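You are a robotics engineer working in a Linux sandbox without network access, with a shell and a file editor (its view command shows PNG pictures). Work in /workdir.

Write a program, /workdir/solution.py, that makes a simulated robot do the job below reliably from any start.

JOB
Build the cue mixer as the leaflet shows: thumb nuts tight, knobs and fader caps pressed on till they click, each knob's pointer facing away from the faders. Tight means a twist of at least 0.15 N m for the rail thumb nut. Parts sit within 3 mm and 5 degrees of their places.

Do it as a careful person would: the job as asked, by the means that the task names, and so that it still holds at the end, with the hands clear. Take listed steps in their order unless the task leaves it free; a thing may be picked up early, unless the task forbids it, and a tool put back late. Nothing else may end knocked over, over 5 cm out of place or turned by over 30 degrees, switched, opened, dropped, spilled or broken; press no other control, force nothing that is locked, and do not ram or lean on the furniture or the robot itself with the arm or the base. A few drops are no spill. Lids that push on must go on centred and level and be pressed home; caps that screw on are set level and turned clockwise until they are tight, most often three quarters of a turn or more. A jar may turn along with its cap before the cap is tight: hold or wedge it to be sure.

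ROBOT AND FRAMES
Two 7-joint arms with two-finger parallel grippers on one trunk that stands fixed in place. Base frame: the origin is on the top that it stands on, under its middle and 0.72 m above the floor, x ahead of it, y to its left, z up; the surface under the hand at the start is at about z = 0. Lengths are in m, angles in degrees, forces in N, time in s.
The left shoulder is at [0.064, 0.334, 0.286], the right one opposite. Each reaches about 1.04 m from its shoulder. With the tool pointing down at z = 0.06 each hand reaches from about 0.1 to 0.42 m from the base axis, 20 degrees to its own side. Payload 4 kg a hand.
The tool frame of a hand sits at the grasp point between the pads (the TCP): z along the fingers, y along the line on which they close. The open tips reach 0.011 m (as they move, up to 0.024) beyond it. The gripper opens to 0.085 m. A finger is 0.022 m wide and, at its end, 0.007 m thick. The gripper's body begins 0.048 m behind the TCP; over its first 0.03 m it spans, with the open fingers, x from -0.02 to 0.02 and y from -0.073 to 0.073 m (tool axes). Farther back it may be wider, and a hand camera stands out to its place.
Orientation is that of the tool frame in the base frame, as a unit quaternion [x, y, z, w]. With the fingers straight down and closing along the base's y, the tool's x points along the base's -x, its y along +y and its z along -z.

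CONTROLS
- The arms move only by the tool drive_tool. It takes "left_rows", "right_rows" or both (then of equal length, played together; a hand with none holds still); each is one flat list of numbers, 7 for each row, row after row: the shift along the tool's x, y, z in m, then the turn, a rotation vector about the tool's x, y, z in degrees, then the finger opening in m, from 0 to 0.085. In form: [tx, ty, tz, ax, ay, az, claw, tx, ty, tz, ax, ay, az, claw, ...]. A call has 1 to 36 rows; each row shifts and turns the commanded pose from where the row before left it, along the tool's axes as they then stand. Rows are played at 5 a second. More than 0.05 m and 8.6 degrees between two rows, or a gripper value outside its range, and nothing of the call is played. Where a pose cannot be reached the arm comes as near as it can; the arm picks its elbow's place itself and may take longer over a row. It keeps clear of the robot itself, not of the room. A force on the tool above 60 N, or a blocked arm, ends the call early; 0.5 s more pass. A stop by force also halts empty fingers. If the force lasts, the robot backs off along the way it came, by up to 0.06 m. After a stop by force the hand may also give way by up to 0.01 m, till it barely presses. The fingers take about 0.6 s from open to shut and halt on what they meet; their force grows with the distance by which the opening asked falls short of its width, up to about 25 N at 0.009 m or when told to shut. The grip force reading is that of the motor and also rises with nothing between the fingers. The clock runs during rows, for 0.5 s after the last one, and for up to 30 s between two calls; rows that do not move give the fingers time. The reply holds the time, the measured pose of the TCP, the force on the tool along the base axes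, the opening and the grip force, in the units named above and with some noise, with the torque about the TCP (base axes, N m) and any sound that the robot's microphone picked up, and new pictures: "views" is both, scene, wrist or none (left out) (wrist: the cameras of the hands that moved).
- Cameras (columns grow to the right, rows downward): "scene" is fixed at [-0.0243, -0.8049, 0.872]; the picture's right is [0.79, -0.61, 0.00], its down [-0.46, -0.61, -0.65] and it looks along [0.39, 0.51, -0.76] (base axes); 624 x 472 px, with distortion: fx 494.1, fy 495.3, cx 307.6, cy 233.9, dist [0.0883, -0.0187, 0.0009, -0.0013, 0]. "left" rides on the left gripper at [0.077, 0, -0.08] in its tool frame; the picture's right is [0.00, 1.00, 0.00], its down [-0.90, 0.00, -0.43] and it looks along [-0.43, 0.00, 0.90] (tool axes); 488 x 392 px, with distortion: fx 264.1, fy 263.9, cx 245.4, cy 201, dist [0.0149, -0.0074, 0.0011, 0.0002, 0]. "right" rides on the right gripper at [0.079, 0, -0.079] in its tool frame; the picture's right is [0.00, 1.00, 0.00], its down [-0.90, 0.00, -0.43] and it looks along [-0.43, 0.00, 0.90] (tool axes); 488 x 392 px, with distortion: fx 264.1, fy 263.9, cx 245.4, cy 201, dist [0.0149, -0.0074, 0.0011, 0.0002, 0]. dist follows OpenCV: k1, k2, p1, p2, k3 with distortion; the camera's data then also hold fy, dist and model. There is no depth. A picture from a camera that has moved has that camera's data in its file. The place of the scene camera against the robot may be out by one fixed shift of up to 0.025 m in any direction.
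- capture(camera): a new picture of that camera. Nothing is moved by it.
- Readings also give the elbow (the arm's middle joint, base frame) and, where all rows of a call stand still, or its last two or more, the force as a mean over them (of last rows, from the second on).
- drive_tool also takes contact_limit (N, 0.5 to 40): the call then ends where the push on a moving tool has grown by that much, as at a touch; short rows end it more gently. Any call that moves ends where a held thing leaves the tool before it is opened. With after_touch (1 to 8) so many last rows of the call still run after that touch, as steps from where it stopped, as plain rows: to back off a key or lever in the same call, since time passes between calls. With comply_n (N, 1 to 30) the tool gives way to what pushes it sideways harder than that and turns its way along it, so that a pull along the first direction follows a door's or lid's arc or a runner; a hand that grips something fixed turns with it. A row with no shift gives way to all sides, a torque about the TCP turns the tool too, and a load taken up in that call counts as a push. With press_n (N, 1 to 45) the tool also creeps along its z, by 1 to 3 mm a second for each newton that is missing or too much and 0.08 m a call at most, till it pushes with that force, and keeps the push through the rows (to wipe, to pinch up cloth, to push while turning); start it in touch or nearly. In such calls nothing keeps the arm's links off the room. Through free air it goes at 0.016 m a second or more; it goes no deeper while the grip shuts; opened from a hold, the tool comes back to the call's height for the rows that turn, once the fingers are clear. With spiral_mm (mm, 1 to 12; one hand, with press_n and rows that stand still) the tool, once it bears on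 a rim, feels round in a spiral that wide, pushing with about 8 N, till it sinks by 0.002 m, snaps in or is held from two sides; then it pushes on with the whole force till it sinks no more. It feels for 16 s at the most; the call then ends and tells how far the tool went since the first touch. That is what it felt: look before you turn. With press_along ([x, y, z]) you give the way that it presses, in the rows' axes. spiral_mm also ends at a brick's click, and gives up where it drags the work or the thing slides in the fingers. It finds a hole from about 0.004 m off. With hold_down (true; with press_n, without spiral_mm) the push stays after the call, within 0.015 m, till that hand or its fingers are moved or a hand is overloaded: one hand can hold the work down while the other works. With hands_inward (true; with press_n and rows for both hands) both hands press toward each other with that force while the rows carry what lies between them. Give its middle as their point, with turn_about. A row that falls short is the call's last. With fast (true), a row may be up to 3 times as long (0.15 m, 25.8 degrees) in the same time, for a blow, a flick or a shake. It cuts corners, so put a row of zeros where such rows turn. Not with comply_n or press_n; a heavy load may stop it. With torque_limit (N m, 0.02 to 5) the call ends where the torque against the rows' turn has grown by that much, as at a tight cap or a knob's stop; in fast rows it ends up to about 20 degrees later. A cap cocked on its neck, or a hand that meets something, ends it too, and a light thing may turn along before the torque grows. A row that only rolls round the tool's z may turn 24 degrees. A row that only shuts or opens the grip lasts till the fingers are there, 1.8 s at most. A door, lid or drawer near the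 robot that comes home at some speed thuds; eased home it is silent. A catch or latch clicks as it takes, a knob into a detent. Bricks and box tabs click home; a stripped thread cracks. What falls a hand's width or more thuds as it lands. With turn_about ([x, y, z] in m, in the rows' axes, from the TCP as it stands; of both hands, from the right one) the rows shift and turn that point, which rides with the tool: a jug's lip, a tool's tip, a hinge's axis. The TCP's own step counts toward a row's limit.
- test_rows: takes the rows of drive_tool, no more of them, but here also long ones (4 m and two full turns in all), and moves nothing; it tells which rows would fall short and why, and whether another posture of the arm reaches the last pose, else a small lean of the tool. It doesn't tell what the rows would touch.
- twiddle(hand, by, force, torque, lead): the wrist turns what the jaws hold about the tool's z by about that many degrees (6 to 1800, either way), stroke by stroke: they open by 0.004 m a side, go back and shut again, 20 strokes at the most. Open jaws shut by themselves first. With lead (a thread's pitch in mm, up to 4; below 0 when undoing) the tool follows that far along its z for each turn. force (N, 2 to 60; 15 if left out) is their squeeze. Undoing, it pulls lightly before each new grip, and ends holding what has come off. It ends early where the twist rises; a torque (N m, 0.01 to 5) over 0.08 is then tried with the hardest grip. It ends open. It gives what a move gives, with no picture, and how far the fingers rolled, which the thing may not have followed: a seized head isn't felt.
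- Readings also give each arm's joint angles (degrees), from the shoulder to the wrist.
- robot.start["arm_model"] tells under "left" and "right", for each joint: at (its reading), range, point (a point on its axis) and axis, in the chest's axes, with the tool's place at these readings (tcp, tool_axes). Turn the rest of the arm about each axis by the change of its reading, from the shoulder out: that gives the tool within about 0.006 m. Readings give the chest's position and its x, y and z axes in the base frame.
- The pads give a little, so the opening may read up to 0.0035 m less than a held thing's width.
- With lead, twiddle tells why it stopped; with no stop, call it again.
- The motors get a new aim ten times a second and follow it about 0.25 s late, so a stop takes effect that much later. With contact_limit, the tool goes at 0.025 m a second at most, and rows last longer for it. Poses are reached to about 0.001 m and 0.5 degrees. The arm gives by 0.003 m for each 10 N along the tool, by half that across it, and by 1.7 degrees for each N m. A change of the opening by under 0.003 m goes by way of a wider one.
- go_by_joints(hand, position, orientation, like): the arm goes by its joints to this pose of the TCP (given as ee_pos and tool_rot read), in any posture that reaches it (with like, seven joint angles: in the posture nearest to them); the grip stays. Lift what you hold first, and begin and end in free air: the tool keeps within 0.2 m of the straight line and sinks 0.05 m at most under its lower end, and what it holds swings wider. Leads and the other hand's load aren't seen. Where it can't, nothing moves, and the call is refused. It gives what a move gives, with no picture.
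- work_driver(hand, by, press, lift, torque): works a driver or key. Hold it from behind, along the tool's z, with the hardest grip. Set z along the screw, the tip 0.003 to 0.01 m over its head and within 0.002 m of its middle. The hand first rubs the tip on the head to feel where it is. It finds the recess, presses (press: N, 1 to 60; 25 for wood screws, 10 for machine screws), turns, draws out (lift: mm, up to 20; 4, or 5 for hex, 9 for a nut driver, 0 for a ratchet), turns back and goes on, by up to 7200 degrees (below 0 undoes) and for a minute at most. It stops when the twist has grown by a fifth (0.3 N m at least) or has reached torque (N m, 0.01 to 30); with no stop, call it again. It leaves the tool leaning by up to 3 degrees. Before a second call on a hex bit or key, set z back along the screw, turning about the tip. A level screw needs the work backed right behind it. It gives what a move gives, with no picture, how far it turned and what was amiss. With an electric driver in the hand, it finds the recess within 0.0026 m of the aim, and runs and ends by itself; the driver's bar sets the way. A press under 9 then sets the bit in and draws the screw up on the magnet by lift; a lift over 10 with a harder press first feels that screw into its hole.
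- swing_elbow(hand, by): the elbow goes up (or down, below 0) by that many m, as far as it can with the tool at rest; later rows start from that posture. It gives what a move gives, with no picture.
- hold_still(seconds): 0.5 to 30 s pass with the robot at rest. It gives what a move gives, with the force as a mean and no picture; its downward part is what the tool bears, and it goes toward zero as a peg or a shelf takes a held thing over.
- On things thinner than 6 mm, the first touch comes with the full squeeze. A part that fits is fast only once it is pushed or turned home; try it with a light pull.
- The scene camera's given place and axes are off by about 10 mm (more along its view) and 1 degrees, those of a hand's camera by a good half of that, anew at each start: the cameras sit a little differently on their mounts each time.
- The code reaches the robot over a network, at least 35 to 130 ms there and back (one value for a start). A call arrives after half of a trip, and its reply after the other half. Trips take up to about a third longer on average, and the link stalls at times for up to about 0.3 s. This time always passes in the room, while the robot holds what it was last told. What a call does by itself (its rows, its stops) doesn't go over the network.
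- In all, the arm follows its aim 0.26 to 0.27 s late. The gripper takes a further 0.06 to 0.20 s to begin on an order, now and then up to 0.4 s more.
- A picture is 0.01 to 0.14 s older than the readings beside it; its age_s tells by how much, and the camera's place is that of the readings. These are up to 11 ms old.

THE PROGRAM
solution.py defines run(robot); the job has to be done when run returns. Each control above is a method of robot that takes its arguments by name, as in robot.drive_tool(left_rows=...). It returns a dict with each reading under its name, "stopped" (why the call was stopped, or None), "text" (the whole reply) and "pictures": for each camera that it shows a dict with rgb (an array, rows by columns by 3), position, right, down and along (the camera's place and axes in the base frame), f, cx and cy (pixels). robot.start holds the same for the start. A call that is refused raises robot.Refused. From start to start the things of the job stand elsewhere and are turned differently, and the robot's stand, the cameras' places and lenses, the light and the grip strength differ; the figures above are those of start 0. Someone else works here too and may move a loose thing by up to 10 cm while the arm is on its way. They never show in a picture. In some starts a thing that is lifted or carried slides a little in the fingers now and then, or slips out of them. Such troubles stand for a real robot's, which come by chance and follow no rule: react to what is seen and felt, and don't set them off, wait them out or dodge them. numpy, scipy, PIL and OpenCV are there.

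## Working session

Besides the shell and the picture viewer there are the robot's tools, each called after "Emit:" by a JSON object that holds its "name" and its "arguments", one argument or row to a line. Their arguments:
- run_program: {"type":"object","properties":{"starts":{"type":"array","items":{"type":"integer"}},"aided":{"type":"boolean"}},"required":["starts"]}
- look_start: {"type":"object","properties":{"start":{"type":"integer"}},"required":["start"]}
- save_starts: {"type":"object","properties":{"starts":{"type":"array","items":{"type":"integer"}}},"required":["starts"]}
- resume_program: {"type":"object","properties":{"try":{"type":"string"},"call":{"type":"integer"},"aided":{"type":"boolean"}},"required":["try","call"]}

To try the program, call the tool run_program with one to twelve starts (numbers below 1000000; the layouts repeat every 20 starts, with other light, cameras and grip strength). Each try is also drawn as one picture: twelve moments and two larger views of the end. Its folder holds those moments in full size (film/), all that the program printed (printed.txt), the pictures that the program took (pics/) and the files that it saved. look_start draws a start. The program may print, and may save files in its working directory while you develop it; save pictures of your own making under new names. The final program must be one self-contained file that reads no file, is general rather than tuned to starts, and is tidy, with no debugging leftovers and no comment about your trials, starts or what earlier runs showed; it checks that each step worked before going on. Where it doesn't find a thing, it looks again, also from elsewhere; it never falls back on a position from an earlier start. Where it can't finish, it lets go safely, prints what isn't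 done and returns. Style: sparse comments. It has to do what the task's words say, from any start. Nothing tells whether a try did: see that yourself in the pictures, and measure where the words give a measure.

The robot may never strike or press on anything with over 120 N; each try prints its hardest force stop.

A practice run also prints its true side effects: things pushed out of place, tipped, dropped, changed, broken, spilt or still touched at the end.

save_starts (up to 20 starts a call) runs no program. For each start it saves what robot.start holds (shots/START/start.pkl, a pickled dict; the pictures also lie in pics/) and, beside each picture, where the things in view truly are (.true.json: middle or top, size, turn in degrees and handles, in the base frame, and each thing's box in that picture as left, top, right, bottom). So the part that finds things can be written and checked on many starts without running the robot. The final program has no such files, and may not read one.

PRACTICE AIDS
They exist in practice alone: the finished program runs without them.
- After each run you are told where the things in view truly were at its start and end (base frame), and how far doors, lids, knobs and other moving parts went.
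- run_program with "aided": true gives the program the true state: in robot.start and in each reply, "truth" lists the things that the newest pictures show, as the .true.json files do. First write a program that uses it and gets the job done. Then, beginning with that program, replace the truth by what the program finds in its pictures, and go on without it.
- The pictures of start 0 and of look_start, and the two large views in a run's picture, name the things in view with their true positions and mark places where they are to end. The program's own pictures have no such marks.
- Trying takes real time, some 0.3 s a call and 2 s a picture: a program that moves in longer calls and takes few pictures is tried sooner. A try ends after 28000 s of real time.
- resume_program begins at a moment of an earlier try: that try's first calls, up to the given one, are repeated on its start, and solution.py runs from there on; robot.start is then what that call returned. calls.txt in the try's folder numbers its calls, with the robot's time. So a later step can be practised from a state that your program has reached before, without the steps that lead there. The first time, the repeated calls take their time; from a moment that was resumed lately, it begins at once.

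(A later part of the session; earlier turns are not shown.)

```bash
cd /workdir && cat src/d_plan.py src/e_arms.py
```

```text
# ---------------------------------------------------------------- planning

CARRY_HEIGHT = 78.0
LOOK_OPENING = 20.0
CAMERA = pose((78, 0, -79.5), pitch=-25.5) @ pose(yaw=90)


class Move:
    """One pick and place. grip is the tool's pose in the part's frame, target the part's pose at the end."""

    def __init__(self, hand, grip, width, opening, target, release, cost):
        self.hand, self.grip, self.width, self.opening = hand, grip, width, opening
        self.target, self.release, self.cost, self.square = target, release, cost, True


def grips(kind, up_now, up_after, leans):
    """Tool poses in the part's frame that keep the fingertips off the ground at both ends, with widths and costs."""
    spins = azimuth(up_now) + np.arange(0, 360, 15) if kind.round else np.arange(0, 360, 90)
    spin, lean, short = grid(spins, leans, [0, 2.5, 5]).T
    across_x = (spin // 90 % 2).astype(int)
    width = np.array(kind.widths, float)[across_x]
    G = downward(kind.hold, spin, lean)
    G[:, :3, 3] += (kind.depth - short)[:, None] * G[:, :3, 2]
    floors = [(up, (kind.shape.solid @ up).min()) for up in (up_now, up_after)] + [(UP, 6.7)] * (kind is STRIP)
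    for up, floor in floors:
        lowest = G[:, :3, 3] @ up - 11 * abs(G[:, :3, 0] @ up) - (width / 2 + 12) * abs(G[:, :3, 1] @ up)
        G[:, :3, 3] += np.maximum(floor + 1.9 - lowest, 0)[:, None] * up
    aside, off_centre, depth = np.einsum("ni,nij->jn", G[:, :3, 3] - kind.hold, G[:, :3, :3])
    G[:, :3, 3] -= off_centre[:, None] * G[:, :3, 1] + 24.2 * G[:, :3, 2]
    cost = 0.3 * (kind.depth - depth) + 0.05 * abs(aside) + 0.4 * across_x * (kind is STRIP)
    keep = (depth > -2.6) & (abs(aside) < 8) & (G[:, :3, 2] @ up_now < -0.3) & (G[:, :3, 2] @ up_after < -0.3)
    return G[keep], width[keep], cost[keep]


def rough_grips(kind, T):
    """Like grips, but across a small part any way round: good enough to get it out of a tight spot."""
    X = apply(T, kind.shape.solid)
    yaw, lean, aside = grid(np.arange(0, 360, 15), [-20, 0, 20], [-7, -4, 0, 4, 7]).T
    G = downward(T[:3, 3] + aside[:, None] * heading(yaw), yaw, lean)
    G[:, 2, 3] = np.maximum(T[2, 3] - 4, X[:, 2].min() + 2.2 + 0.19 * abs(lean))
    G[:, :3, 3] -= 24.2 * G[:, :3, 2]
    width = np.ptp(X @ G[:, :3, 1].T, axis=0)
    return inv(T) @ G, width, 0.1 * abs(aside) + 0.2 * width


def above(T, rise):
    """T raised without moving along the line on which the fingers close."""
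    across = T[..., :3, 1]
    return shifted(T, rise * unit(UP - across * across[..., 2:]))


def rise_to_carry(kind, T):
    return max(CARRY_HEIGHT - apply(T, kind.shape.solid)[:, 2].min(), 28.0)


def reach_cost(hand, T, rise):
    room = np.minimum(slack(hand, T), slack(hand, above(T, rise)))
    return np.where(room > 0, np.maximum(0, 1 - room / 15), np.inf)


def finger_room(obstacles, T, rise, width, gaps):
    """The first of the openings that fits at T and on the way down to it, and a cost for tightness."""
    for gap in gaps:
        room = obstacles.clearance(T, width + gap, width)
        if room > 0.9:
            higher = min(obstacles.clearance(above(T, r), width + gap) for r in (5, rise / 2, rise))
            if higher > 0.9:
                failures = sum(norm(T[:3, 3] - U[:3, 3]) < 50 and turn_between(T, U) < 25 for U in obstacles.shunned)
                return width + gap, 0.12 * (gaps[0] - gap) + 0.15 * max(0, 6 - higher) + 2 * failures
    return None, np.inf


def cheapest(kind, obstacles, T, options, accept=None, patience=150):
    """The cheapest of (cost, hand, grip, width, target) that the fingers have room for."""
    best, at_pick = None, {}
    for cost, hand, G, width, target in sorted(options, key=lambda option: option[0]):
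        if patience <= 0 or cost > (best.cost - 0.1 if best else 1e9):
            break
        if G.tobytes() not in at_pick:
            at_pick[G.tobytes()] = finger_room(obstacles, T @ G, rise_to_carry(kind, T), width, (12, 8, 4.5))
        opening, tight = at_pick[G.tobytes()]
        if opening:
            patience -= 1
            release, tight_after = finger_room(obstacles, target @ G, rise_to_carry(kind, target), width, (8, 4.5))
            cost += tight + tight_after
            if release and (not best or cost < best.cost):
                if not accept or accept(target):
                    best = Move(hand, G, width, opening, target, release, cost)
                else:
                    patience -= 25
    return best


def plan_fitting(kind, obstacles, T, goal, hand_costs):
    """A move that brings the part to its place, with the tool as upright as it can be, or None."""
    for leans in ([0], [-8, 8], [-15, 15], [-22, 22]):
        G, width, cost = grips(kind, T[2, :3], UP, leans)
        if kind is KNOB:
            cost = cost + 0.8 * abs(G[:, 1, 1]) - 0.2 * G[:, 1, 0]
        options = []
        for hand, target in itertools.product(HANDS, goal @ pose(yaw=kind.spins)) if len(G) else ():
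            roll = joints(hand, target @ G)[:, 6]
            total = (cost + hand_costs[hand] + reach_cost(hand, T @ G, rise_to_carry(kind, T))
                     + reach_cost(hand, target @ G, rise_to_carry(kind, target))
                     + abs(roll - joints(hand, T @ G)[:, 6]) / 400 + abs(roll) / 600)
            if kind is NUT:
                total += sum(reach_cost(hand, target @ pose(yaw=yaw) @ G, 10) for yaw in (-35, 35))
            options += [(total[i], hand, G[i], width[i], target) for i in np.flatnonzero(np.isfinite(total))]
        move = cheapest(kind, obstacles, T, options)
        if move:
            return move
    return None


def turned(T, axis, angle):
    """T turned clockwise about an upright axis."""
    return pose(axis, -np.asarray(angle, float)) @ shifted(T, -axis)


def stroke_range(hand, T, axis, obstacles, opening):
    """How far the tool can turn back and on about an upright axis."""
    ends = []
    for way in (-6, 6):
        angle = 0
        while abs(angle) < 300:
            now, then = turned(T, axis, [angle, angle + way])
            if (min(slack(hand, then), slack(hand, shifted(then, 7 * UP))) < 0.5 or obstacles.clearance(then, opening) < 1
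                    or abs(joints(hand, then) - joints(hand, now)).max() > 20):
                break
            angle += way
        ends.append(angle)
    return ends


def free_spots(world, thing):
    """Places on the table for the part, with costs that keep it in the open and away from the edges."""
    room = world.free_room(thing)[::6, ::6]
    spots, room = Mosaic.point(6 * np.argwhere(room > 18), 0), room[room > 18]
    outlying = world.outlying(spots)
    cost = np.maximum(0, thing.kind.shape.radius + 45 - room) / 20 + np.maximum(0, outlying + 100) / 100
    return spots[outlying < 30], cost[outlying < 30]


def resting_poses(kind, up, spots):
    """The part on each spot of the table with that one of its directions up, in twelve turns."""
    R = nudged(np.eye(4), np.r_[0, 0, 0, unit(np.cross(up + [1e-6, 0, 0], UP)) * angle_between(up, UP)])
    height = -(kind.shape.solid @ up).min()
    return (pose((spots + height * UP)[:, None], np.arange(0, 360, 30.0)) @ R).reshape(-1, 4, 4)


def righting_cost(kind, T, side):
    """How awkward it is to stand the part up from each of the poses T, in which that side is up."""
    G = grips(kind, side, UP, [-54, -42, 42, 54])[0]
    G = G[abs(G[:, :3, 1] @ side) < 0.1][::3]
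    costs = [reach_cost(hand, T @ grip, CARRY_HEIGHT) for hand in HANDS for grip in G]
    return np.min(costs + [np.full(len(T), 2.0)], 0) * 2


def plan_regrasp(world, thing, goal, hand_costs):
    """A move that leaves the part on the table, more upright or within better reach of a goal; or None."""
    kind, T, up = thing.kind, thing.T, thing.T[2, :3]
    obstacles, rise = world.obstacles(thing), rise_to_carry(kind, T)
    spots, onward = free_spots(world, thing)
    onward += abs(norm(spots - thing.middle, axis=1) - 90) / 200
    reach = [hand_costs[hand] + 2 * upright_cost(hand, spots + 40 * UP, 90) for hand in HANDS
             if goal is None or np.isfinite(upright_cost(hand, goal[:3, 3] + 20 * UP, 30))]
    onward += np.min(reach + [np.full(len(spots), 6.0)], 0)
    onward += 3 * (norm(spots - thing.middle, axis=1) < 80) if goal is None else norm(spots - goal[:3, 3], axis=1) / 400
    best = np.argsort(onward)[:230]
    best = np.r_[best[:30], best[30::5]]
    spots, onward = spots[best], np.repeat(onward[best], 12)
    sides = heading(azimuth(up) * kind.round + np.array([0, 180] if kind is STRIP else [0, 90, 180, 270]))
    rests = [UP] + sorted(sides, key=lambda side: -side @ up) * int(up[2] < 0.7)
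    for rest in rests + [up] * kind.small if len(spots) else ():
        targets = resting_poses(kind, rest, spots)
        G, width, cost = rough_grips(kind, T) if rest is up else grips(kind, up, rest, np.arange(-180, 180, 6))
        cost = cost + (angle_between(G[:, :3, 2], -up) / 45) ** 2 + (angle_between(G[:, :3, 2], -rest) / 50) ** 2
        later = onward + (righting_cost(kind, targets, rest) if abs(rest[2]) < 0.5 else 0)
        options = []
        for hand in HANDS if len(G) else ():
            total = cost + hand_costs[hand] + reach_cost(hand, T @ G, rise)
            usable = (i for i in np.argsort(total)[:900] if np.isfinite(total[i])
                      and finger_room(obstacles, T @ G[i], rise, width[i], (4.5,))[0])
            for i in list(itertools.islice(usable, 24))[::2]:
                turn = abs(joints(hand, targets @ G[i]) - joints(hand, T @ G[i])).max(1)
                each = total[i] + later + turn / 150 + 2 * reach_cost(hand, targets @ G[i], CARRY_HEIGHT)
                options += [(each[j], hand, G[i], width[i], targets[j]) for j in np.flatnonzero(np.isfinite(each))]

        def helps(target):
            return obstacles.distance(apply(target, kind.shape.solid)) > 8 and (
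                rest is not UP or goal is None or plan_fitting(kind, obstacles, target, goal, hand_costs))

        move = cheapest(kind, obstacles, T, options, helps, 800)
        if move:
            move.square = rest is not up
            return move
    return None


def upright_cost(hand, at, rise):
    return reach_cost(hand, downward(at, azimuth(at - SHOULDER[hand])), rise)


def plan_route(hand, start, goal, obstacles, opening, load=None):
    """Poses to go to by the joints, one after the other, the last being the goal; or None."""
    here = tool_at(hand, start[None])[0]
    between = tool_at(hand, (start + joints(hand, goal))[None] / 2)[0]

    def raised(T, up, out):
        return shifted(T, up * UP + out * heading(azimuth(T[:3, 3] - SHOULDER[hand])))

    def room_at(T):
        room = obstacles.clearance(T, opening)
        if load is not None:
            room = min(room, obstacles.distance(apply(T, load)), apply(T, load)[:, 2].min() - BOARD)
        return room

    routes = [[]]
    for up, out in [(30, 0), (80, 0), (40, -100), (40, 100), (160, 0), (140, -150), (100, 180), (260, -100), (240, -250)]:
        routes += [[raised(between, up, out)], [raised(here, up, out), raised(goal, up, out)]]
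    need = min(12.0, room_at(here) - 1.5, room_at(goal) - 1.5)
    best = (min(need - 2, 2.0), None)
    for route in routes:
        if any(slack(hand, T) < 0 for T in route):
            continue
        room, ends = np.inf, [start] + [joints(hand, T) for T in route + [goal]]
        for a, b in zip(ends, ends[1:]):
            count = int(abs(b - a) @ [0.4, 0.3, 0.1, 0.2, 0.1, 0.15, 0.08]) + 3
            for T in tool_at(hand, np.linspace(a, b, count)[1:]):
                room = min(room, room_at(T))
                if room <= best[0]:
                    break
        if room >= need:
            return route + [goal]
        if room > best[0]:
            best = (room, route + [goal])
    return best[1]


def viewpoints(hand, X, distance, slant):
    """Tool poses from which the hand's camera has the points X in view and does not shade them, with costs."""
    target = X.mean(0)
    bearing, yaw, lean, tilt, far = grid(np.arange(0, 360, 20), np.arange(0, 360, 30), [5, 25, 42],
                                         [0.5 * slant, slant, 1.4 * slant], [1, 1.3, 1.7]).T
    sight = np.sin(np.radians(tilt))[:, None] * heading(bearing) + np.cos(np.radians(tilt))[:, None] * UP
    T = downward(target + distance * far[:, None] * sight, bearing + yaw, lean) @ pose(-CAMERA[:3, 3])
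    Y = apply(inv(T @ CAMERA), X)
    x, y = np.moveaxis(Y[..., :2] / np.maximum(Y[..., 2:], 1), -1, 0)
    cut_off = ((abs(x) > 0.84) | (y < -0.66) | (y > np.where(abs(x) > 0.35, 0.25, 0.08))).mean(1)
    shade = sum(np.maximum(0, 1 - angle_between(apply(T, z * UP) - target, UP) / 40) for z in (0, -80, -200))
    cost = 3 * (far - 1) + abs(tilt - slant) / 15 + 0.8 * shade + 8 * cut_off
    keep = (cut_off < 0.3) & (slack(hand, T) > 2) & (apply(T, 24 * UP)[:, 2] > 62)
    return T[keep], sight[keep], cost[keep]


# ---------------------------------------------------------------- moving the arms

class Setback(Exception):
    """A step did not go as planned."""


class Slipped(Setback):
    """The held part has left the fingers."""


class Arms:
    def __init__(self, robot, world):
        self.robot, self.world, self.reply = robot, world, robot.start
        self.mounts = {hand: Mount() for hand in HANDS}
        self.aim = {hand: tool_reading(robot.start, hand) for hand in HANDS}
        self.claw = {hand: 85.0 for hand in HANDS}
        self.parked = set()
        self.hand = HANDS[0]
        self.held = self.move = self.came_from = None
        self.clicked = False

    @property
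    def tool(self):
        return tool_reading(self.reply, self.hand)

    @property
    def opening(self):
        return 1000 * self.reply[self.hand + "_opening"]

    def angles(self, hand):
        return np.array(self.reply[hand + "_joint angles"])

    def call(self, control, **arguments):
        self.came_from, was_open = self.tool[:3, 3], self.opening
        try:
            self.reply = getattr(self.robot, control)(**arguments)
        except self.robot.Refused as refusal:
            raise Setback(f"{control} was refused: {refusal}") from None
        self.clicked |= "snap" in self.reply["text"] or "click" in self.reply["text"]
        shut_on_air = was_open - self.opening > 2.5 and self.opening < self.claw[self.hand] + 1
        if self.held and ("left the tool" in self.reply["text"] or shut_on_air or self.opening < 5):
            self.aim[self.hand] = self.tool
            raise Slipped(f"the {self.held.kind.name} slipped out")
        return self.reply

    def play(self, path, claw=None, **options):
        """Plays one row for each pose, with one opening for all or one for each. Tells whether the tool got there."""
        hand = self.hand
        claws = np.broadcast_to(self.claw[hand] if claw is None else claw, len(path))
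        if len(path) > 36:
            return self.play(path[:36], claws[:36], **options) and self.play(path[36:], claws[36:], **options)
        steps = inv(np.array([self.aim[hand], *path[:-1]])) @ np.array(path)
        rows = np.c_[steps[:, :3, 3] / 1000, Rotation.from_matrix(steps[:, :3, :3]).as_rotvec(degrees=True), claws / 1000]
        self.claw[hand] = float(claws[-1])
        reply = self.call("drive_tool", **{hand + "_rows": rows.round(7).ravel().tolist()}, **options)
        self.aim[hand] = path[-1]
        if "press_n" in options or reply["stopped"] or "is now the measured" in reply["text"]:
            self.aim[hand] = self.tool
        return not reply["stopped"] and norm(self.tool[:3, 3] - path[-1][:3, 3]) < 4

    def drive(self, T, step=25.0, still=0, **options):
        return self.play(straight(self.aim[self.hand], T, step) + [T] * still, **options)

    def stay(self, rows=1, **options):
        return self.play([self.aim[self.hand]] * rows, **options)

    def fingers(self, opening):
        if abs(self.claw[self.hand] - opening) > 1:
            self.stay(claw=opening)

    def press(self, force, rows, **options):
        return self.stay(rows, press_n=force, press_along=(-self.tool[2, :3]).tolist(), **options)

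    def hop(self, T):
        reply = self.call("go_by_joints", hand=self.hand, position=(T[:3, 3] / 1000).tolist(),
                          orientation=Rotation.from_matrix(T[:3, :3]).as_quat().tolist(), like=joints(self.hand, T).tolist())
        arrived = not reply["stopped"] and norm(self.tool[:3, 3] - T[:3, 3]) < 5 and turn_between(self.tool, T) < 3
        self.aim[self.hand] = T if arrived else self.tool
        if not arrived:
            raise Setback(f"the arm fell short: {reply['stopped']}")

    def travel(self, T, obstacles=None):
        load = apply(inv(self.move.grip), self.held.kind.shape.solid[::5]) if self.held else None
        route = plan_route(self.hand, self.angles(self.hand), T, obstacles or self.world.obstacles(self.held),
                           self.opening, load)
        if route is None:
            raise Setback("no clear way for the arm")
        self.parked.discard(self.hand)
        for stop in route:
            self.hop(stop)

    def hover(self, T, rise):
        """Goes to a place over T, a higher one if need be."""
        try:
            self.travel(above(T, rise))
        except Slipped:
            raise
        except Setback:
            if slack(self.hand, above(T, rise + 50)) < 0:
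                raise
            self.travel(above(T, rise + 50))

    def use(self, hand):
        """Makes this the working hand, with the other one out of its way."""
        for other in set(HANDS) - {hand} - self.parked:
            self.park(other)
        self.hand = hand

    def park(self, hand):
        self.hand = hand
        self.travel(downward(beside(hand, 96, 340), 96 * SIDE[hand]))
        self.parked.add(hand)

    def picture(self):
        self.stay(views="wrist")
        return View(self.hand, self.reply, self.mounts[self.hand])

    def look_at(self, X, count, distance, slant=30, earlier=()):
        """Pictures of the points X from directions well apart."""
        obstacles, target = self.world.obstacles(self.held), X.mean(0)
        poses, sights, costs = viewpoints(self.hand, X, distance, slant)
        beyond = np.arange(norm(X - target, axis=1).max() + 14, distance, 8)[:, None]
        views = []
        if not self.held and self.claw[self.hand] > 40:
            self.fingers(LOOK_OPENING)
        for _ in range(count + 3 if len(poses) else 0):
            total = costs + abs(joints(self.hand, poses) - self.angles(self.hand)).max(1) / 120
            for view in [*earlier, *views]:
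                total += 4 * np.maximum(0, 1 - angle_between(sights, view.eye - target) / (1.6 * slant))
            best = (np.inf, None)
            for i in np.argsort(total)[:400]:
                if total[i] >= best[0]:
                    break
                if obstacles.clearance(poses[i], self.opening) > (19 if self.held else 12):
                    hidden = len(beyond) and obstacles.distance(target + beyond * sights[i]) < 10
                    best = min(best, (total[i] + 3 * hidden, i))
            if best[1] is None:
                break
            costs[best[1]] = np.inf
            try:
                self.travel(poses[best[1]], obstacles)
                views.append(self.picture())
            except Slipped:
                raise
            except Setback:
                costs[norm(poses[:, :3, 3] - poses[best[1], :3, 3], axis=1) < 70] += 2
            if len(views) == count:
                break
        return views


def beside(hand, outward, radius, z=360.0):
    return SHOULDER[hand] * [1, 1, 0] + radius * heading(outward * SIDE[hand]) + z * UP
```

```bash
cd /workdir && cat src/f_job.py; cat tools/dev.py tools/ed.py tools/trace.py tools/pics.py
```

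```text
# ---------------------------------------------------------------- the job

THREAD_PITCH, THREAD_TURNS = 1.0, 6
SNUG, TIGHT = 0.1, 0.22
LIGHT_SQUEEZE = 5.0


class NotFound(Setback):
    """A part is nowhere to be seen."""


class Builder:
    def __init__(self, robot):
        self.world = World()
        self.arms = Arms(robot, self.world)
        self.surveys = 0
        self.mishaps = dict.fromkeys(HANDS, 0)
        self.lost_at = []

    def survey(self):
        """Pictures of the whole table from high up, from other places each time."""
        arms, views = self.arms, []
        stations = [(-72, 360), (-48, 470), (-24, 340), (0, 540), (24, 340), (48, 500), (72, 360), (96, 420)]
        if self.surveys:
            stations = [(outward + (9, -9, 0)[self.surveys % 3], 860 - radius) for outward, radius in stations]
        self.surveys += 1
        for hand in sorted(HANDS, key=lambda h: SIDE[h] * arms.aim[h][1, 3]):
            arms.use(hand)
            arms.fingers(4)
            for outward, radius in stations[::-1] if hand in arms.parked else stations:
                try:
                    arms.travel(downward(beside(hand, outward, radius), (outward - 90) * SIDE[hand], 25))
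                    views.append(arms.picture())
                except Setback:
                    continue
            if SIDE[hand] * azimuth(arms.aim[hand][:3, 3] - SHOULDER[hand]) > 85:
                arms.parked.add(hand)
        return views

    def get_ready(self):
        """Finds the frame, calibrates both hand cameras on it and maps the table."""
        arms, world = self.arms, self.world
        for arms.hand in HANDS:
            arms.drive(shifted(arms.tool, max(1.0, 370 - arms.tool[2, 3]) * UP), claw=4)
        for _ in range(3):
            overview = self.survey()
            world.frame = find_frame(overview)
            if world.frame is not None:
                break
        else:
            raise Setback("the frame was not found")
        for hand, mount in arms.mounts.items():
            mount.table_colour = table_colour([view for view in overview if view.hand == hand])
        world.frame = calibrate(overview, world.frame)
        world.take_stock(overview)
        close = []
        for hand in sorted(HANDS, key=lambda h: h != arms.hand):
            arms.use(hand)
            close += arms.look_at(apply(world.frame, grid([-125, 0, 125], [-98, 0, 98], [39])), 5, 265, 24)
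        world.frame = calibrate(overview + close, world.frame)
        world.take_stock(overview)

    def hand_costs(self):
        return {hand: 0.5 * (hand != self.arms.hand) + 0.8 * self.mishaps[hand] for hand in HANDS}

    def hand_for(self, at, goal=None):
        def cost(hand):
            total = self.hand_costs()[hand] + min(upright_cost(hand, at + 20 * UP, 70), 3)
            total += max(0, norm((at - SHOULDER[hand])[:2]) - 640) / 60
            return total + (0 if goal is None else min(upright_cost(hand, goal + 20 * UP, 30), 1))

        return self.arms.hand if self.arms.held else min(HANDS, key=cost)

    def inspect(self, thing, goal):
        """Looks closely at a part and updates its kind and pose. If it is not there, it is struck off."""
        self.arms.use(self.hand_for(thing.middle, goal))
        if thing.kind in (STRIP, RAIL):
            kinds, extent, distance, reach = [thing.kind], apply(thing.T, 1.05 * thing.kind.shape.hull), 235, 20
        else:
            kinds, extent, distance, reach = SMALL_KINDS[thing.colour], ring(thing.middle, 22, 6), 205, 12
        views = self.arms.look_at(extent, 3, distance, 32)
        score, kind, T = recognise(kinds, thing.colour, views, thing.T, reach) if len(views) > 1 else (0, None, None)
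        if score < (0.45 if thing.colour == "black" else 0.33) or self.world.is_fitted(kind, T[:3, 3]):
            self.world.things.remove(thing)
            self.world.not_found.append((thing.colour, thing.middle))
            return False
        thing.kind, thing.T, thing.certainty = kind, T, 1.0
        self.world.things = [t for t in self.world.things if t is thing or norm(t.middle - thing.middle) > 12]
        return True

    def look_at_mixer(self, count=3):
        """Pictures of the mixer, by which its pose is brought up to date."""
        arms, world = self.arms, self.world
        for distance in (265, 265, 380, 265):
            arms.use(self.hand_for(world.frame[:3, 3] + 60 * UP))
            views = arms.look_at(apply(world.frame, grid([-125, 0, 125], [-98, 0, 98], [39])), count, distance, 22)
            if not views:
                continue
            fits = [refit_frame(views, world.frame, windows, 20) for windows in ((2, 2, 1.5), (9, 5, 3, 2, 1.5, 1.5))]
            if max(quality for quality, _ in fits) < 0.55:
                elsewhere = find_frame(views)
                fits += [] if elsewhere is None else [refit_frame(views, elsewhere, (9, 5, 3, 2, 1.5, 1.5), 20)]
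            quality, frame = max(fits, key=lambda fit: fit[0])
            if quality > 0.4:
                moved, world.frame = norm(frame[:3, 3] - world.frame[:3, 3]), frame
                if moved < 25:
                    return views
        raise Setback("the mixer does not show in the pictures")

    def search_near(self, at):
        """Looks for parts on the table round a spot."""
        self.arms.use(self.hand_for(at * [1, 1, 0]))
        views = self.arms.look_at(ring(at * [1, 1, 0], 150, 10), 4, 340, 24)
        if views:
            mosaic = Mosaic(views)
            self.world.find_long_parts(mosaic)
            self.world.find_small_parts(mosaic)

    def confirmed(self, slot, but=()):
        """A listed part for the slot that a close look bears out, or None."""
        world, goal = self.world, apply(self.world.frame, slot.T[:3, 3])
        for _ in range(10):
            things = [t for t in world.things if t.colour == slot.colour and t.kind in (slot.kind, None) and t not in but]
            if not things:
                break
            thing = min(things, key=lambda t: t.trouble - t.certainty - t.T[2, 2] / 2 + norm(t.middle - goal) / 2000)
            if self.inspect(thing, goal):
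                if thing.kind is slot.kind:
                    return thing
            elif thing.certainty > 0.55:
                self.search_near(thing.middle)
        return None

    def searches(self, slot):
        """What ever wider searches for a part bring up. One that has just been lost comes first."""
        world, known = self.world, list(self.world.things)
        spots, self.lost_at = self.lost_at, []
        for at in spots:
            if any(world.on_mixer(X) for X in ring(at, 80, 8)):
                world.find_on_mixer(slot, self.look_at_mixer(4))
                yield self.confirmed(slot, known)
            self.search_near(at)
            yield self.confirmed(slot, known)
        yield self.confirmed(slot)
        for _ in range(2):
            world.take_stock(self.survey())
            yield self.confirmed(slot)
            world.find_on_mixer(slot, self.look_at_mixer(4))
            yield self.confirmed(slot)
        spots = grid([150, 370, 590], np.arange(-840, 841, 240), [0])
        for at in sorted(spots[world.outlying(spots) < 120], key=lambda X: norm(X - world.frame[:3, 3])):
            self.search_near(at)
            yield self.confirmed(slot)

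    def next_part(self, slot):
        for thing in self.searches(slot):
            if thing:
                return thing
        raise NotFound(f"no {slot.colour} {slot.kind.name} was found")

    def grip(self, thing, move):
        arms, T = self.arms, thing.T @ move.grip
        arms.use(move.hand)
        self.world.shunned.append(T)
        arms.hover(T, rise_to_carry(thing.kind, thing.T))
        if not arms.drive(T, 5, claw=move.opening, contact_limit=5) and norm(arms.tool[:3, 3] - T[:3, 3]) > 1.5:
            raise Setback("the fingers did not get down to the part")
        arms.fingers(move.width - LIGHT_SQUEEZE if thing.kind.small and move.square else 0)
        if not (move.width - 3 if move.square else 12) < arms.opening < move.width + 2:
            raise Setback("the grip missed the part")
        self.world.shunned.pop()
        arms.held, arms.move = thing, move

    def comes_off(self):
        """Lifts the held part, at first with a light pull if it is on the mixer. Tells whether it came along."""
        arms = self.arms
        T = arms.aim[arms.hand]
        part = T @ inv(arms.move.grip)
        if self.world.on_mixer(part[:3, 3]) and not arms.drive(above(T, 20), 1.5, contact_limit=5.5):
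            return False
        arms.drive(above(T, rise_to_carry(arms.held.kind, part)), 12)
        return True

    def let_go(self):
        arms, move, thing = self.arms, self.arms.move, self.arms.held
        T = arms.aim[arms.hand]
        arms.held, thing.T = None, arms.tool @ inv(move.grip)
        arms.fingers(move.release)
        arms.drive(above(T, rise_to_carry(thing.kind, thing.T)), 12)

    def pick(self, thing, move):
        self.grip(thing, move)
        if not self.comes_off():
            self.let_go()
            thing.trouble += 1
            raise Setback(f"the {thing.kind.name} is stuck")

    def set_down(self):
        arms, move = self.arms, self.arms.move
        T = move.target @ move.grip
        self.world.shunned.append(T)
        arms.hover(T, rise_to_carry(arms.held.kind, move.target))
        if arms.drive(above(T, 6), 5, contact_limit=4) and arms.drive(above(T, -6), 1.2, contact_limit=3):
            raise Setback("there is nothing to set the part on")
        if arms.tool[2, 3] > T[2, 3] + 12:
            raise Setback("something is in the way")
        self.world.shunned.pop()
        self.let_go()

    def make_room(self, thing, goal):
        """Moves away the small part that is nearest to this one or to its place."""
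        def gap(other):
            return min(norm(thing.points() - other.middle, axis=1).min(), norm(goal[:3, 3] - other.middle))

        for other in sorted(self.world.things, key=gap):
            if other is not thing and other.colour in SMALL_KINDS and gap(other) < 60:
                if not self.inspect(other, None):
                    return
                move = plan_regrasp(self.world, other, None, self.hand_costs())
                if move:
                    self.pick(other, move)
                    self.set_down()
                    return
        self.world.take_stock(self.survey())
        raise Setback(f"there is no room to grip the {thing.kind.name}")

    def take_part(self, slot):
        """Grips a part for the slot and brings it there, first standing it up or within reach if need be."""
        arms, world, kind = self.arms, self.world, slot.kind
        for _ in range(6):
            thing = self.next_part(slot)
            goal, upright = world.frame @ slot.T, angle_between(thing.T[:3, 2], UP) < (10 if kind.small else 16)
            off = thing.middle - goal[:3, 3]
            started = norm(off[:2]) < 2.5 and off[2] < kind.entry - 1
            move = upright and plan_fitting(kind, world.obstacles(thing), thing.T, goal, self.hand_costs())
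            if move and started and turn_between(thing.T, move.target) < 16:
                self.grip(thing, move)
                return
            if move:
                self.pick(thing, move)
                world.shunned.append(move.target @ move.grip)
                arms.hover(move.target @ move.grip, rise_to_carry(kind, move.target))
                return
            move = plan_regrasp(world, thing, goal, self.hand_costs())
            if move:
                self.pick(thing, move)
                self.set_down()
            else:
                self.make_room(thing, goal)
        raise Setback(f"the {kind.name} could not be stood up")

    def height(self):
        """How far the held part is over its seat."""
        move = self.arms.move
        return (self.arms.tool @ inv(move.grip) - move.target)[2, 3]

    def lower_to(self, height, step):
        move = self.arms.move
        return self.arms.drive(above(move.target @ move.grip, min(height, self.height())), step, contact_limit=3.5)

    def check_hold(self):
        """Allows for a slide of the part in the fingers. Tells whether the mixer still stands where it did."""
        arms, move, thing = self.arms, self.arms.move, self.arms.held
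        view = arms.picture()
        expected = view.tool @ inv(move.grip)
        seen = pose_in_hand(thing, view, expected)
        if seen is None:
            raise Setback(f"the {thing.kind.name} is askew in the fingers")
        if norm(seen[:3, 3] - expected[:3, 3]) < (1.2 if thing.kind is STRIP else 2.5):
            turn = azimuth(expected[:3, :3].T @ seen[:3, 0]) * (thing.kind is KNOB)
            seen = expected @ pose(yaw=turn * np.interp(abs(turn), [3, 7], [0.4, 1]))
        move.grip = inv(seen) @ view.tool
        view.blank(view.clear, apply(seen, thing.kind.shape.solid), 4)
        quality, frame = refit_frame([view], self.world.frame, (2, 2, 1.5), 1)
        return quality > 0.48 and norm((frame @ inv(self.world.frame) @ move.target - move.target)[:3, 3]) < 1.6

    def push_home(self):
        """Brings the held part down on its seat, or a nut to the start of its thread. Tells whether it got there."""
        arms, kind = self.arms, self.arms.held.kind
        entered = {STRIP: 1.2, RAIL: 1.5, NUT: 7.0, KNOB: 7.0, CAP: 3.5}[kind]
        self.lower_to(kind.entry + 3, 2)
        self.lower_to(-2, 1.2 if kind.small else 2)
        if not arms.clicked and self.height() > entered:
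            arms.press(8, 4, spiral_mm=4)
        if kind not in (KNOB, CAP):
            return self.height() < entered + 1
        for force in (18, 28):
            if not arms.clicked and self.height() < entered:
                arms.press(force, 6)
        return arms.clicked

    def insert(self, slot):
        arms, world, move, thing = self.arms, self.world, self.arms.move, self.arms.held
        kind, arms.clicked = slot.kind, False
        arms.fingers(0)
        for attempt in range(3):
            if self.lower_to(kind.entry + 4, 5) and kind is KNOB:
                self.lower_to(6, 1.5)
            if arms.clicked or ((self.check_hold() or attempt) and self.push_home()) or not self.comes_off():
                break
            before = world.frame
            self.look_at_mixer()
            move.target = world.frame @ inv(before) @ move.target
            arms.hover(move.target @ move.grip, rise_to_carry(kind, move.target))
        else:
            raise Setback(f"the {kind.name} did not go on")
        if kind is NUT:
            arms.held, thing.T = None, arms.tool @ inv(move.grip)
            self.screw_down(thing)
            arms.held = thing
        self.let_go()
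        world.things.remove(thing)

    def screw_down(self, nut):
        """Runs the nut down with a light grip, stroke by stroke, till a firm grip twice meets the full torque."""
        arms, move = self.arms, self.arms.move
        start, axis = arms.aim[arms.hand], nut.middle
        start = shifted(start, (move.target @ move.grip - start)[2, 3] * UP)
        back, on = stroke_range(arms.hand, start, axis, self.world.obstacles(nut), move.release)
        fast = angle_between(start[:3, 2], -UP) < 3
        angle = total = 0.0
        stops = 0

        def stroke(to, step, feed):
            angles = np.linspace(angle, to, int(abs(to - angle) // step) + 2)[1:]
            turns_left = np.maximum(THREAD_TURNS - (total + feed * (angles - angle)) / 360, 0)
            return list(shifted(turned(start, axis, angles), THREAD_PITCH * turns_left[:, None] * UP))

        total = 360 * np.clip(THREAD_TURNS - self.height() / THREAD_PITCH, 0, THREAD_TURNS)
        for _ in range(150):
            squeeze = 0 if stops else move.width - LIGHT_SQUEEZE
            if on - angle < 25:
                path = [arms.aim[arms.hand]] + stroke(back, 20 if fast else 8, 0)
                arms.play(path + path[-1:], [move.release] * len(path) + [squeeze], fast=fast)
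                angle = back
                arms.aim[arms.hand] = shifted(arms.aim[arms.hand], (arms.tool - arms.aim[arms.hand])[2, 3] * UP)
            arms.fingers(squeeze)
            before = azimuth(arms.tool[:3, 1])
            if stops:
                arms.play(stroke(min(on, angle + 50), 2, 1), torque_limit=TIGHT)
            else:
                arms.play(stroke(on, 20 if fast else 8, 1), torque_limit=SNUG, fast=fast)
            gone = (before - azimuth(arms.tool[:3, 1]) + 10) % 360 - 10
            angle, total = angle + gone, total + gone
            stops = stops + 1 if "torque" in (arms.reply["stopped"] or "") else 0
            if stops == 3:
                return
            if total > 360 * (THREAD_TURNS + 4):
                break
        raise Setback("the thumb nut did not get tight")

    def free_hand(self, setback):
        """After a setback: puts back what is held, or notes where it was lost, and raises the hand."""
        arms, thing, move = self.arms, self.arms.held, self.arms.move
        if isinstance(setback, Slipped):
            arms.held = None
            self.world.things.remove(thing)
            way = arms.came_from - arms.tool[:3, 3]
            self.lost_at = [arms.tool[:3, 3] + min(back, norm(way)) * unit(way) for back in (60, 300) if back < norm(way) + 150]
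        else:
            self.mishaps[arms.hand] += 1
        if arms.held and move.target is not thing.T and self.comes_off():
            move.target = thing.T
            self.set_down()
        elif arms.held:
            arms.drive(shifted(arms.aim[arms.hand], -arms.tool[2, 3] * UP), 4, contact_limit=4)
            self.let_go()
        else:
            arms.fingers(max(arms.claw[arms.hand], min(arms.opening + 6, 40)))
            arms.drive(shifted(arms.aim[arms.hand], np.clip(150 - arms.tool[2, 3], 15, 90) * UP), 12)

    def fit(self, slot):
        self.take_part(slot)
        self.insert(slot)
        slot.done = True

    def persist(self, step, *arguments):
        """Tries a step again, in other ways, after each setback."""
        self.mishaps, self.world.shunned, setback = dict.fromkeys(HANDS, 0), [], None
        for _ in range(16):
            try:
                if setback:
                    self.free_hand(setback)
                return step(*arguments)
            except NotFound:
                raise
            except Setback as error:
                setback = error
                print(f"Trying again: {setback}")
        raise setback

    def build(self):
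        world = self.world
        self.persist(self.get_ready)
        for _, stage in itertools.groupby(world.slots, lambda slot: slot.kind):
            stage = list(stage)
            for checks_left in (2, 1, 0):
                for slot in stage:
                    if not slot.done:
                        self.persist(self.fit, slot)
                views = self.persist(self.look_at_mixer)
                for slot in stage:
                    slot.doubtful = not sits_right(slot, views, world.frame)
                    if slot.doubtful and checks_left:
                        slot.done = False
                        world.things.append(Thing(slot.kind, slot.colour, world.frame @ slot.T))
                if all(slot.done for slot in stage):
                    break

    def give_up(self, setback):
        print(f"Stopped: {setback}")
        for _ in range(3):
            try:
                return self.free_hand(setback)
            except Setback as error:
                setback = error


def run(robot):
    builder = Builder(robot)
    try:
        builder.build()
    except Setback as setback:
        builder.give_up(setback)
    left = [str(slot) for slot in builder.world.slots if slot.doubtful or not slot.done]
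    print("Not done: " + "; ".join(left) if left else "The mixer is built.")
import sys,glob,time,pickle; sys.path.insert(0,'/workdir/src'); sys.path.insert(0,'/workdir/tools')
import rec
from sh import grid as mont
for f in sorted(glob.glob('/workdir/src/[a-z]_*.py')): exec(compile(open(f).read(),f,'exec'))
np.set_printoptions(precision=2,suppress=True,linewidth=200)
def views_of(run,mounts=None):
    R=rec.load('/workdir/runs/'+run); mounts=mounts or {h:Mount() for h in HANDS}; vs=[]; truth={}
    for i,(n,kw,r,t) in enumerate(R):
        if isinstance(r,str): continue
        for x in r.get('truth',[]): truth[(x['name'],tuple(x['centre']))]=x
        for h in r['pictures']:
            if i and h!='scene': v=View(h,r,mounts[h]); v.i=i; v.truth=r.get('truth'); vs.append(v)
    return vs,mounts,list(truth.values())
def old_views(run,mounts):
    vs=[]
    for i,(n,h,d) in enumerate(pickle.load(open(f'/workdir/runs/{run}/shots.pkl','rb'))): v=View(h,d,mounts[h]); v.i=i; v.name=n; vs.append(v)
    return vs
def crop(v,X,half,out=240,shape=None,T=None,g=.75,text=''):
    c=v.project(np.array(X,float)); s=out/(2*half*v.scale(np.array(X,float)))
    M=np.array([[s,0,out/2-s*c[0]],[0,s,out/2-s*c[1]]]); im=cv2.warpAffine((255*(v.rgb/255.)**g).astype(np.uint8),M,(out,out),flags=cv2.INTER_CUBIC)
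    if shape is not None:
        for u in shape.edges(v,T)[1]: cv2.circle(im,tuple(np.clip(M@np.r_[u,1],-999,9999).round().astype(int).tolist()),1,(0,255,255),-1)
    cv2.putText(im,text,(2,12),0,.42,(255,0,255),1)
    return im
def cal_mounts(run):
    c,F=pickle.load(open((glob.glob(f'/workdir/runs/{run}/cal_joint.pkl')+[f'/workdir/runs/{run}/cal.pkl'])[0],'rb')); m={h:Mount() for h in HANDS}
    for h in HANDS:
        m[h].offset,m[h].shift=c[h][:2]
        if len(c[h])>2: m[h].table_colour=c[h][2]
    return m,F
COL=dict(red=(220,0,0),blue=(0,60,255),black=(0,0,0),orange=(255,120,0),brass=(170,140,0),cream=(255,230,150),green=(0,170,0),yellow=(255,230,0),grey=(120,120,140),steel=(0,200,200))
TC={'vocal strip':'cream','guitar strip':'green','drum strip':'yellow','master strip':'grey','clamp rail':'steel','rail thumb nut':'brass'}
def tcol(n): return TC.get(n) or dict(vocal='red',guitar='blue',drum='black',master='orange',mixer='')[n.split()[0]]
def draw_world(W):
    im=np.full(Mosaic.SIZE+(3,),255,np.uint8); im[W.top]=(230,200,230); im[W.table]=(215,225,215); im[Mosaic.cell(W.obstacles().points)]=(150,150,150); im[W.boards]=(220,190,150)
    for t in W.things: im[Mosaic.cell(t.points())]=COL[t.colour]
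    return cv2.resize(im[::-1,::-1],None,fx=1.7,fy=1.7,interpolation=cv2.INTER_NEAREST)
def check_stock(W,tr):
    from collections import Counter
    c=Counter(t.colour for t in W.things); want=dict(red=3,blue=3,black=3,orange=1,brass=4,cream=1,green=1,yellow=1,grey=1,steel=2)
    out=[f'{k}:{c[k]}/{n}' for k,n in want.items() if c[k]!=n]
    for x in tr:
        if 'frame' in x['name']: continue
        P=np.array(x['centre'])*1000; L=[t for t in W.things if t.colour==tcol(x['name'])]
        if not L: continue
        t=min(L,key=lambda t:norm(t.middle-P)); e=t.middle-P
        dy=wrap(azimuth(t.T[:3,0])-x['yaw']) if t.kind is STRIP else 0
        if norm(e)>(3 if t.kind else 9) or abs(dy)>3: out.append(f"{x['name']} off {e.round()} dyaw {dy:.0f} tilt {angle_between(t.T[:3,2],UP):.0f}/{x['tilt']}")
    return out

def insp(run):
    m,F=cal_mounts(run); vs,m,tr=views_of(run,m); out=[]
    for k,c,T,a,b,cert in pickle.load(open(f'/workdir/runs/{run}/insp.pkl','rb')):
        V=[v for v in vs if a<v.i<=b]; L=[x for x in tr if 'frame' not in x['name'] and tcol(x['name'])==c and norm(np.array(x['centre'])*1000-T[:3,3])<25]
        out.append(dict(kind=k,colour=c,T=T,views=V,truth=L[0] if L else None,run=run,a=a))
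    return out,vs,F,tr
KN={k.name:k for k in (STRIP,RAIL,NUT,KNOB,CAP)}
def events(run):
    out=[]; f=open(f'/workdir/runs/{run}/events.pkl','rb')
    while True:
        try: out.append(pickle.load(f))
        except Exception: return out
def holds(run):
    """pick events that led to an insert, with the views after closing and at hover"""
    m,F=cal_mounts(run); vs,m,tr=views_of(run,m); E=events(run); out=[]
    for a,b in zip(E,E[1:]):
        if a['tag']=='pick' and b['tag']=='insert':
            v0=[v for v in vs if a['n']<v.i<=b['n']]; v1=[v for v in vs if b['n']<v.i<=b['n']+4 and v.opening>8 and norm(v.tool[:2,3]-a['target'][:2,3])<30]
            if v0 and v1: out.append(dict(a,v0=v0[-1],v1=v1[0],frame=b['frame'],slot=b['slot'],run=run))
    return out
def dataset(path):
    D=pickle.load(open(path,'rb'))
    for d in D:
        V=[]
        for x in d['views']:
            v=View.__new__(View); v.__dict__.update(x); v.mount=Mount(); v.mount.__dict__.update(x['mount']); v.clear=np.unpackbits(v.clear)[:v.rgb[...,0].size].reshape(v.rgb.shape[:2]); V.append(v)
        d['views']=V
    return D
def world_of(path):
    d,M,*_=pickle.load(open(path,'rb')); W=World()
    for s,(T,done) in zip(W.slots,d.pop('slots')): s.T,s.done=T,done
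    for t in d.pop('things'):
        th=Thing(None,None,None); th.__dict__.update(t,kind=KN.get(t['kind'])); W.things.append(th)
    W.__dict__.update(d); return W
def states(run): return sorted((int(f.split('state')[-1][:-4]),f) for f in glob.glob(f'/workdir/runs/{run}/state*.pkl'))
A,B,C,D,E,F=['/workdir/src/'+n+'.py' for n in 'a_geom b_vision c_world d_plan e_arms f_job'.split()]
def sub(f,a,b):
    s=open(f).read(); assert a in s,(f,a); open(f,'w').write(s.replace(a,b))
def between(f,a,b,new):
    s=open(f).read(); i=s.index(a); j=s.index(b,i) if b else len(s); open(f,'w').write(s[:i]+new+s[j:])
import sys; sys.path.insert(0,'/workdir/tools')
from dev import *
import re
for a in sys.argv[1:]:
    run,_,idx=a.partition(':'); R=rec.load('/workdir/runs/'+run); print('==',run)
    for i in [j for x in idx.split(',') for j in range(int(x.split('-')[0]),int(x.split('-')[-1])+1)]:
        n,kw,r,t=R[i]; h=kw.get('hand') or ('left' if 'left_rows' in kw else 'right')
        if isinstance(r,str): print(i,n[:5],'REFUSED',r[:60],(np.array(kw.get('position',0))*1000).round(),np.round(kw.get('like',0))); continue
        T=tool_reading(r,h); o=' '.join(f'{k[:4]}={v}' for k,v in kw.items() if k in ('contact_limit','torque_limit','press_n','spiral_mm','by'))
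        rows=np.array(kw.get(h+'_rows',np.zeros(7))).reshape(-1,7); heard=re.findall('heard: (.*)',r['text']); f=lambda v,d=1:','.join(f'{x:.{d}f}' for x in v)
        print(i,n[0]+h[0],f"{r['time_s']:.1f}",f(T[:3,3]),f"yaw{azimuth(T[:3,1]):.0f} o{r[h+'_opening']*1000:.1f} g{r[h+'_grasp_force']:.0f} F",f(r.get(h+'_mean force',r[h+'_wrist_force'])),'Tz',r[h+'_torque'][2],f"q3={r[h+'_joint angles'][2]:.0f}",o,*heard,(r['stopped'] or '').split(';')[0].replace('stopped in ','').replace(f' ({h} hand)','')[:70],'PIC'*len(r['pictures']))
import sys; sys.path.insert(0,'/workdir/src'); sys.path.insert(0,'/workdir/tools')
import rec,cv2
from sh import grid
# usage: pics.py scale ncols run:idx,idx ... (idx = call numbers, a-b ranges; none = all)
sc=float(sys.argv[1]); n=int(sys.argv[2]); ims=[]
for a in sys.argv[3:]:
    run,_,idx=a.partition(':'); R=rec.load('/workdir/runs/'+run)
    I=[j for x in idx.split(',') for j in (range(int(x.split('-')[0]),int(x.split('-')[-1])+1))] if idx else range(1,len(R))
    for i in I:
        if i>=len(R) or isinstance(R[i][2],str): continue
        for h,p in R[i][2]['pictures'].items():
            im=cv2.resize(p['rgb'],None,fx=sc,fy=sc,interpolation=cv2.INTER_AREA if sc<1 else cv2.INTER_CUBIC); cv2.putText(im,f'{run[4:]} {i} {h[0]}',(5,15),0,0.45,(255,0,255),1); ims.append(im)
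grid(ims,n,'/workdir/my/z.png')
```

```bash
cd /workdir && for f in /tmp/m1.py /tmp/r1.py /tmp/r2.py /tmp/mk.py; do echo "== $f"; cat $f; done; ls runs; df -h /workdir /tmp
```

```text
== /tmp/m1.py
import sys; sys.path.insert(0,'/workdir/tools')
from dev import *
for run in sys.argv[1:]:
    m,F=cal_mounts(run); vs,m,tr=views_of(run,m)
    for e in events(run):
        if e['tag']!='mixer': continue
        V=[v for v in vs if v.i>e['n']][:3]; W=world_of([f for n,f in states(run) if n<=e['n']][-1])
        fits=[refit_frame(V,W.frame,w,20) for w in ((2,2,1.5),(9,5,3,2,1.5,1.5))]; q,W.frame=max(fits,key=lambda f:f[0]); kind=[s for s in W.slots if s.done][-1].kind; o=[]
        t=time.time(); E=find_frame(V); fe=refit_frame(V,E,(9,5,3,2,1.5,1.5),20) if E is not None else None
        for s in W.slots:
            if s.kind is kind or (s.kind.small and not s.done and sits_right(s,V,W.frame)):
                g=W.frame@s.T; T,qq=refine(s.kind.shape,TINTS[s.colour],V,g,(2,2,1.5,1.5),(3,3,3)+(.5 if s.kind.small else 3,)*3)
                o.append(f"{'' if s.done==sits_right(s,V,W.frame) else '!!'+s.kind.name}{qq:.2f}/{norm(T[:3,3]-g[:3,3]):.1f}/{turn_between(T,g):.1f}")
        print(run[-2:],kind.name,'frame q %.2f %.2f'%(fits[0][0],fits[1][0]),'found',fe and norm(fe[1][:3,3]-W.frame[:3,3]).round(1),*o)
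== /tmp/r1.py
import sys; sys.path.insert(0,'/workdir/tools')
from dev import *
res={}
for f in sys.argv[1:]:
  for d in dataset(f):
    k=KN.get(d['kind']); kinds,reach=([k],20) if k in (STRIP,RAIL) else (SMALL_KINDS[d['colour']],12)
    s,k,T=recognise(kinds,d['colour'],d['views'],d['T'],reach); x=d['truth']; ok=s>=(.5 if d['colour']=='black' else .33)
    if not x:
        res.setdefault('none',[]).append([s,0,0,0]); continue
    if not ok: print('MISS',d['run'],d['a'],x['name'],x['tilt'],round(s,2)); continue
    e=norm(T[:3,3]-np.array(x['centre'])*1000); dt=angle_between(T[:3,2],UP)-x['tilt']; dy=wrap(azimuth(T[:3,0])-x['yaw']) if x['tilt']<20 and k is not NUT else 0
    if k in(RAIL,CAP): dy=wrap(2*dy)/2
    res.setdefault(k.name,[]).append([s,e,abs(dt),abs(dy)])
    if e>1.6 or abs(dt)>5 or abs(dy)>2.5 or k.name not in x['name']: print('BAD',d['run'],d['a'],x['name'],k.name,x['tilt'],np.array([s,e,dt,dy]))
for k,r in res.items(): print(k,len(r),'min',np.min(r,0)[0].round(2),'median',np.median(r,0),'max',np.max(r,0))
== /tmp/r2.py
import sys; sys.path.insert(0,'/workdir/tools')
from dev import *
res={}
for h in dataset(sys.argv[1]):
    k=KN[h['kind']]; v=h['views'][-1]; T=v.tool@inv(h['grip']); L=[x for x in v.truth if norm(np.array(x['centre'])*1000-T[:3,3])<14]
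    P=np.array(L[0]['centre'])*1000 if L else T[:3,3]; S=pose_in_hand(Thing(k,h['colour'],T),v,T)
    if S is None: print('none',h['run'],v.i,k.name); continue
    res.setdefault(k.name,[]).append(np.r_[v.tool[:3,:3].T@(S[:3,3]-P),angle_between(S[:3,2],T[:3,2]),wrap(azimuth(S[:3,0])-L[0]['yaw']) if L and k is KNOB else 0])
for k,r in res.items(): r=np.array(r); print(k,len(r),'mean',r.mean(0),'sd',r.std(0),'max',abs(r).max(0))
== /tmp/mk.py
import sys; sys.path.insert(0,'/workdir/tools')
from dev import *
# compact dataset of inspections with per-view truth
import os
D=[]
for run in sys.argv[2:]:
    I,vs,F,tr=insp(run); last=[]
    for d in I:
        if len(d['views'])<2: continue
        L=[x for v in d['views'][::-1] for x in (v.truth or []) if 'frame' not in x['name'] and tcol(x['name'])==d['colour'] and norm(np.array(x['centre'])*1000-d['T'][:3,3])<25]
        d['truth']=L[0] if L else None
        key=(d['colour'],tuple((d['T'][:2,3]/12).round()),L and L[0]['tilt']//10)
        if last.count(key)>=2: continue
        last.append(key)
        for v in d['views']: v.truth=None
        D.append(d)
    print(run,len(D))
def flat(v): return dict(v.__dict__,mount=v.mount.__dict__,clear=np.packbits(v.clear))
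pickle.dump([dict(d,views=[flat(v) for v in d['views']]) for d in D],open(sys.argv[1],'wb'))
002_start1
003_start0
004_start15
005_start15
006_start15
007_start15
008_start15
009_start15
010_start15
011_start15
012_start15
013_start15
014_start15
015_start21
015_start22
015_start25
015_start36
016_start2
017_start41
017_start42
017_start43
017_start44
018_start43
019_start41
019_start42
019_start43
019_start44
Filesystem      Size  Used Avail Use% Mounted on
/dev/vda        252G  3.5G   78G   5% /
/dev/vda        252G  3.5G   78G   5% /
```

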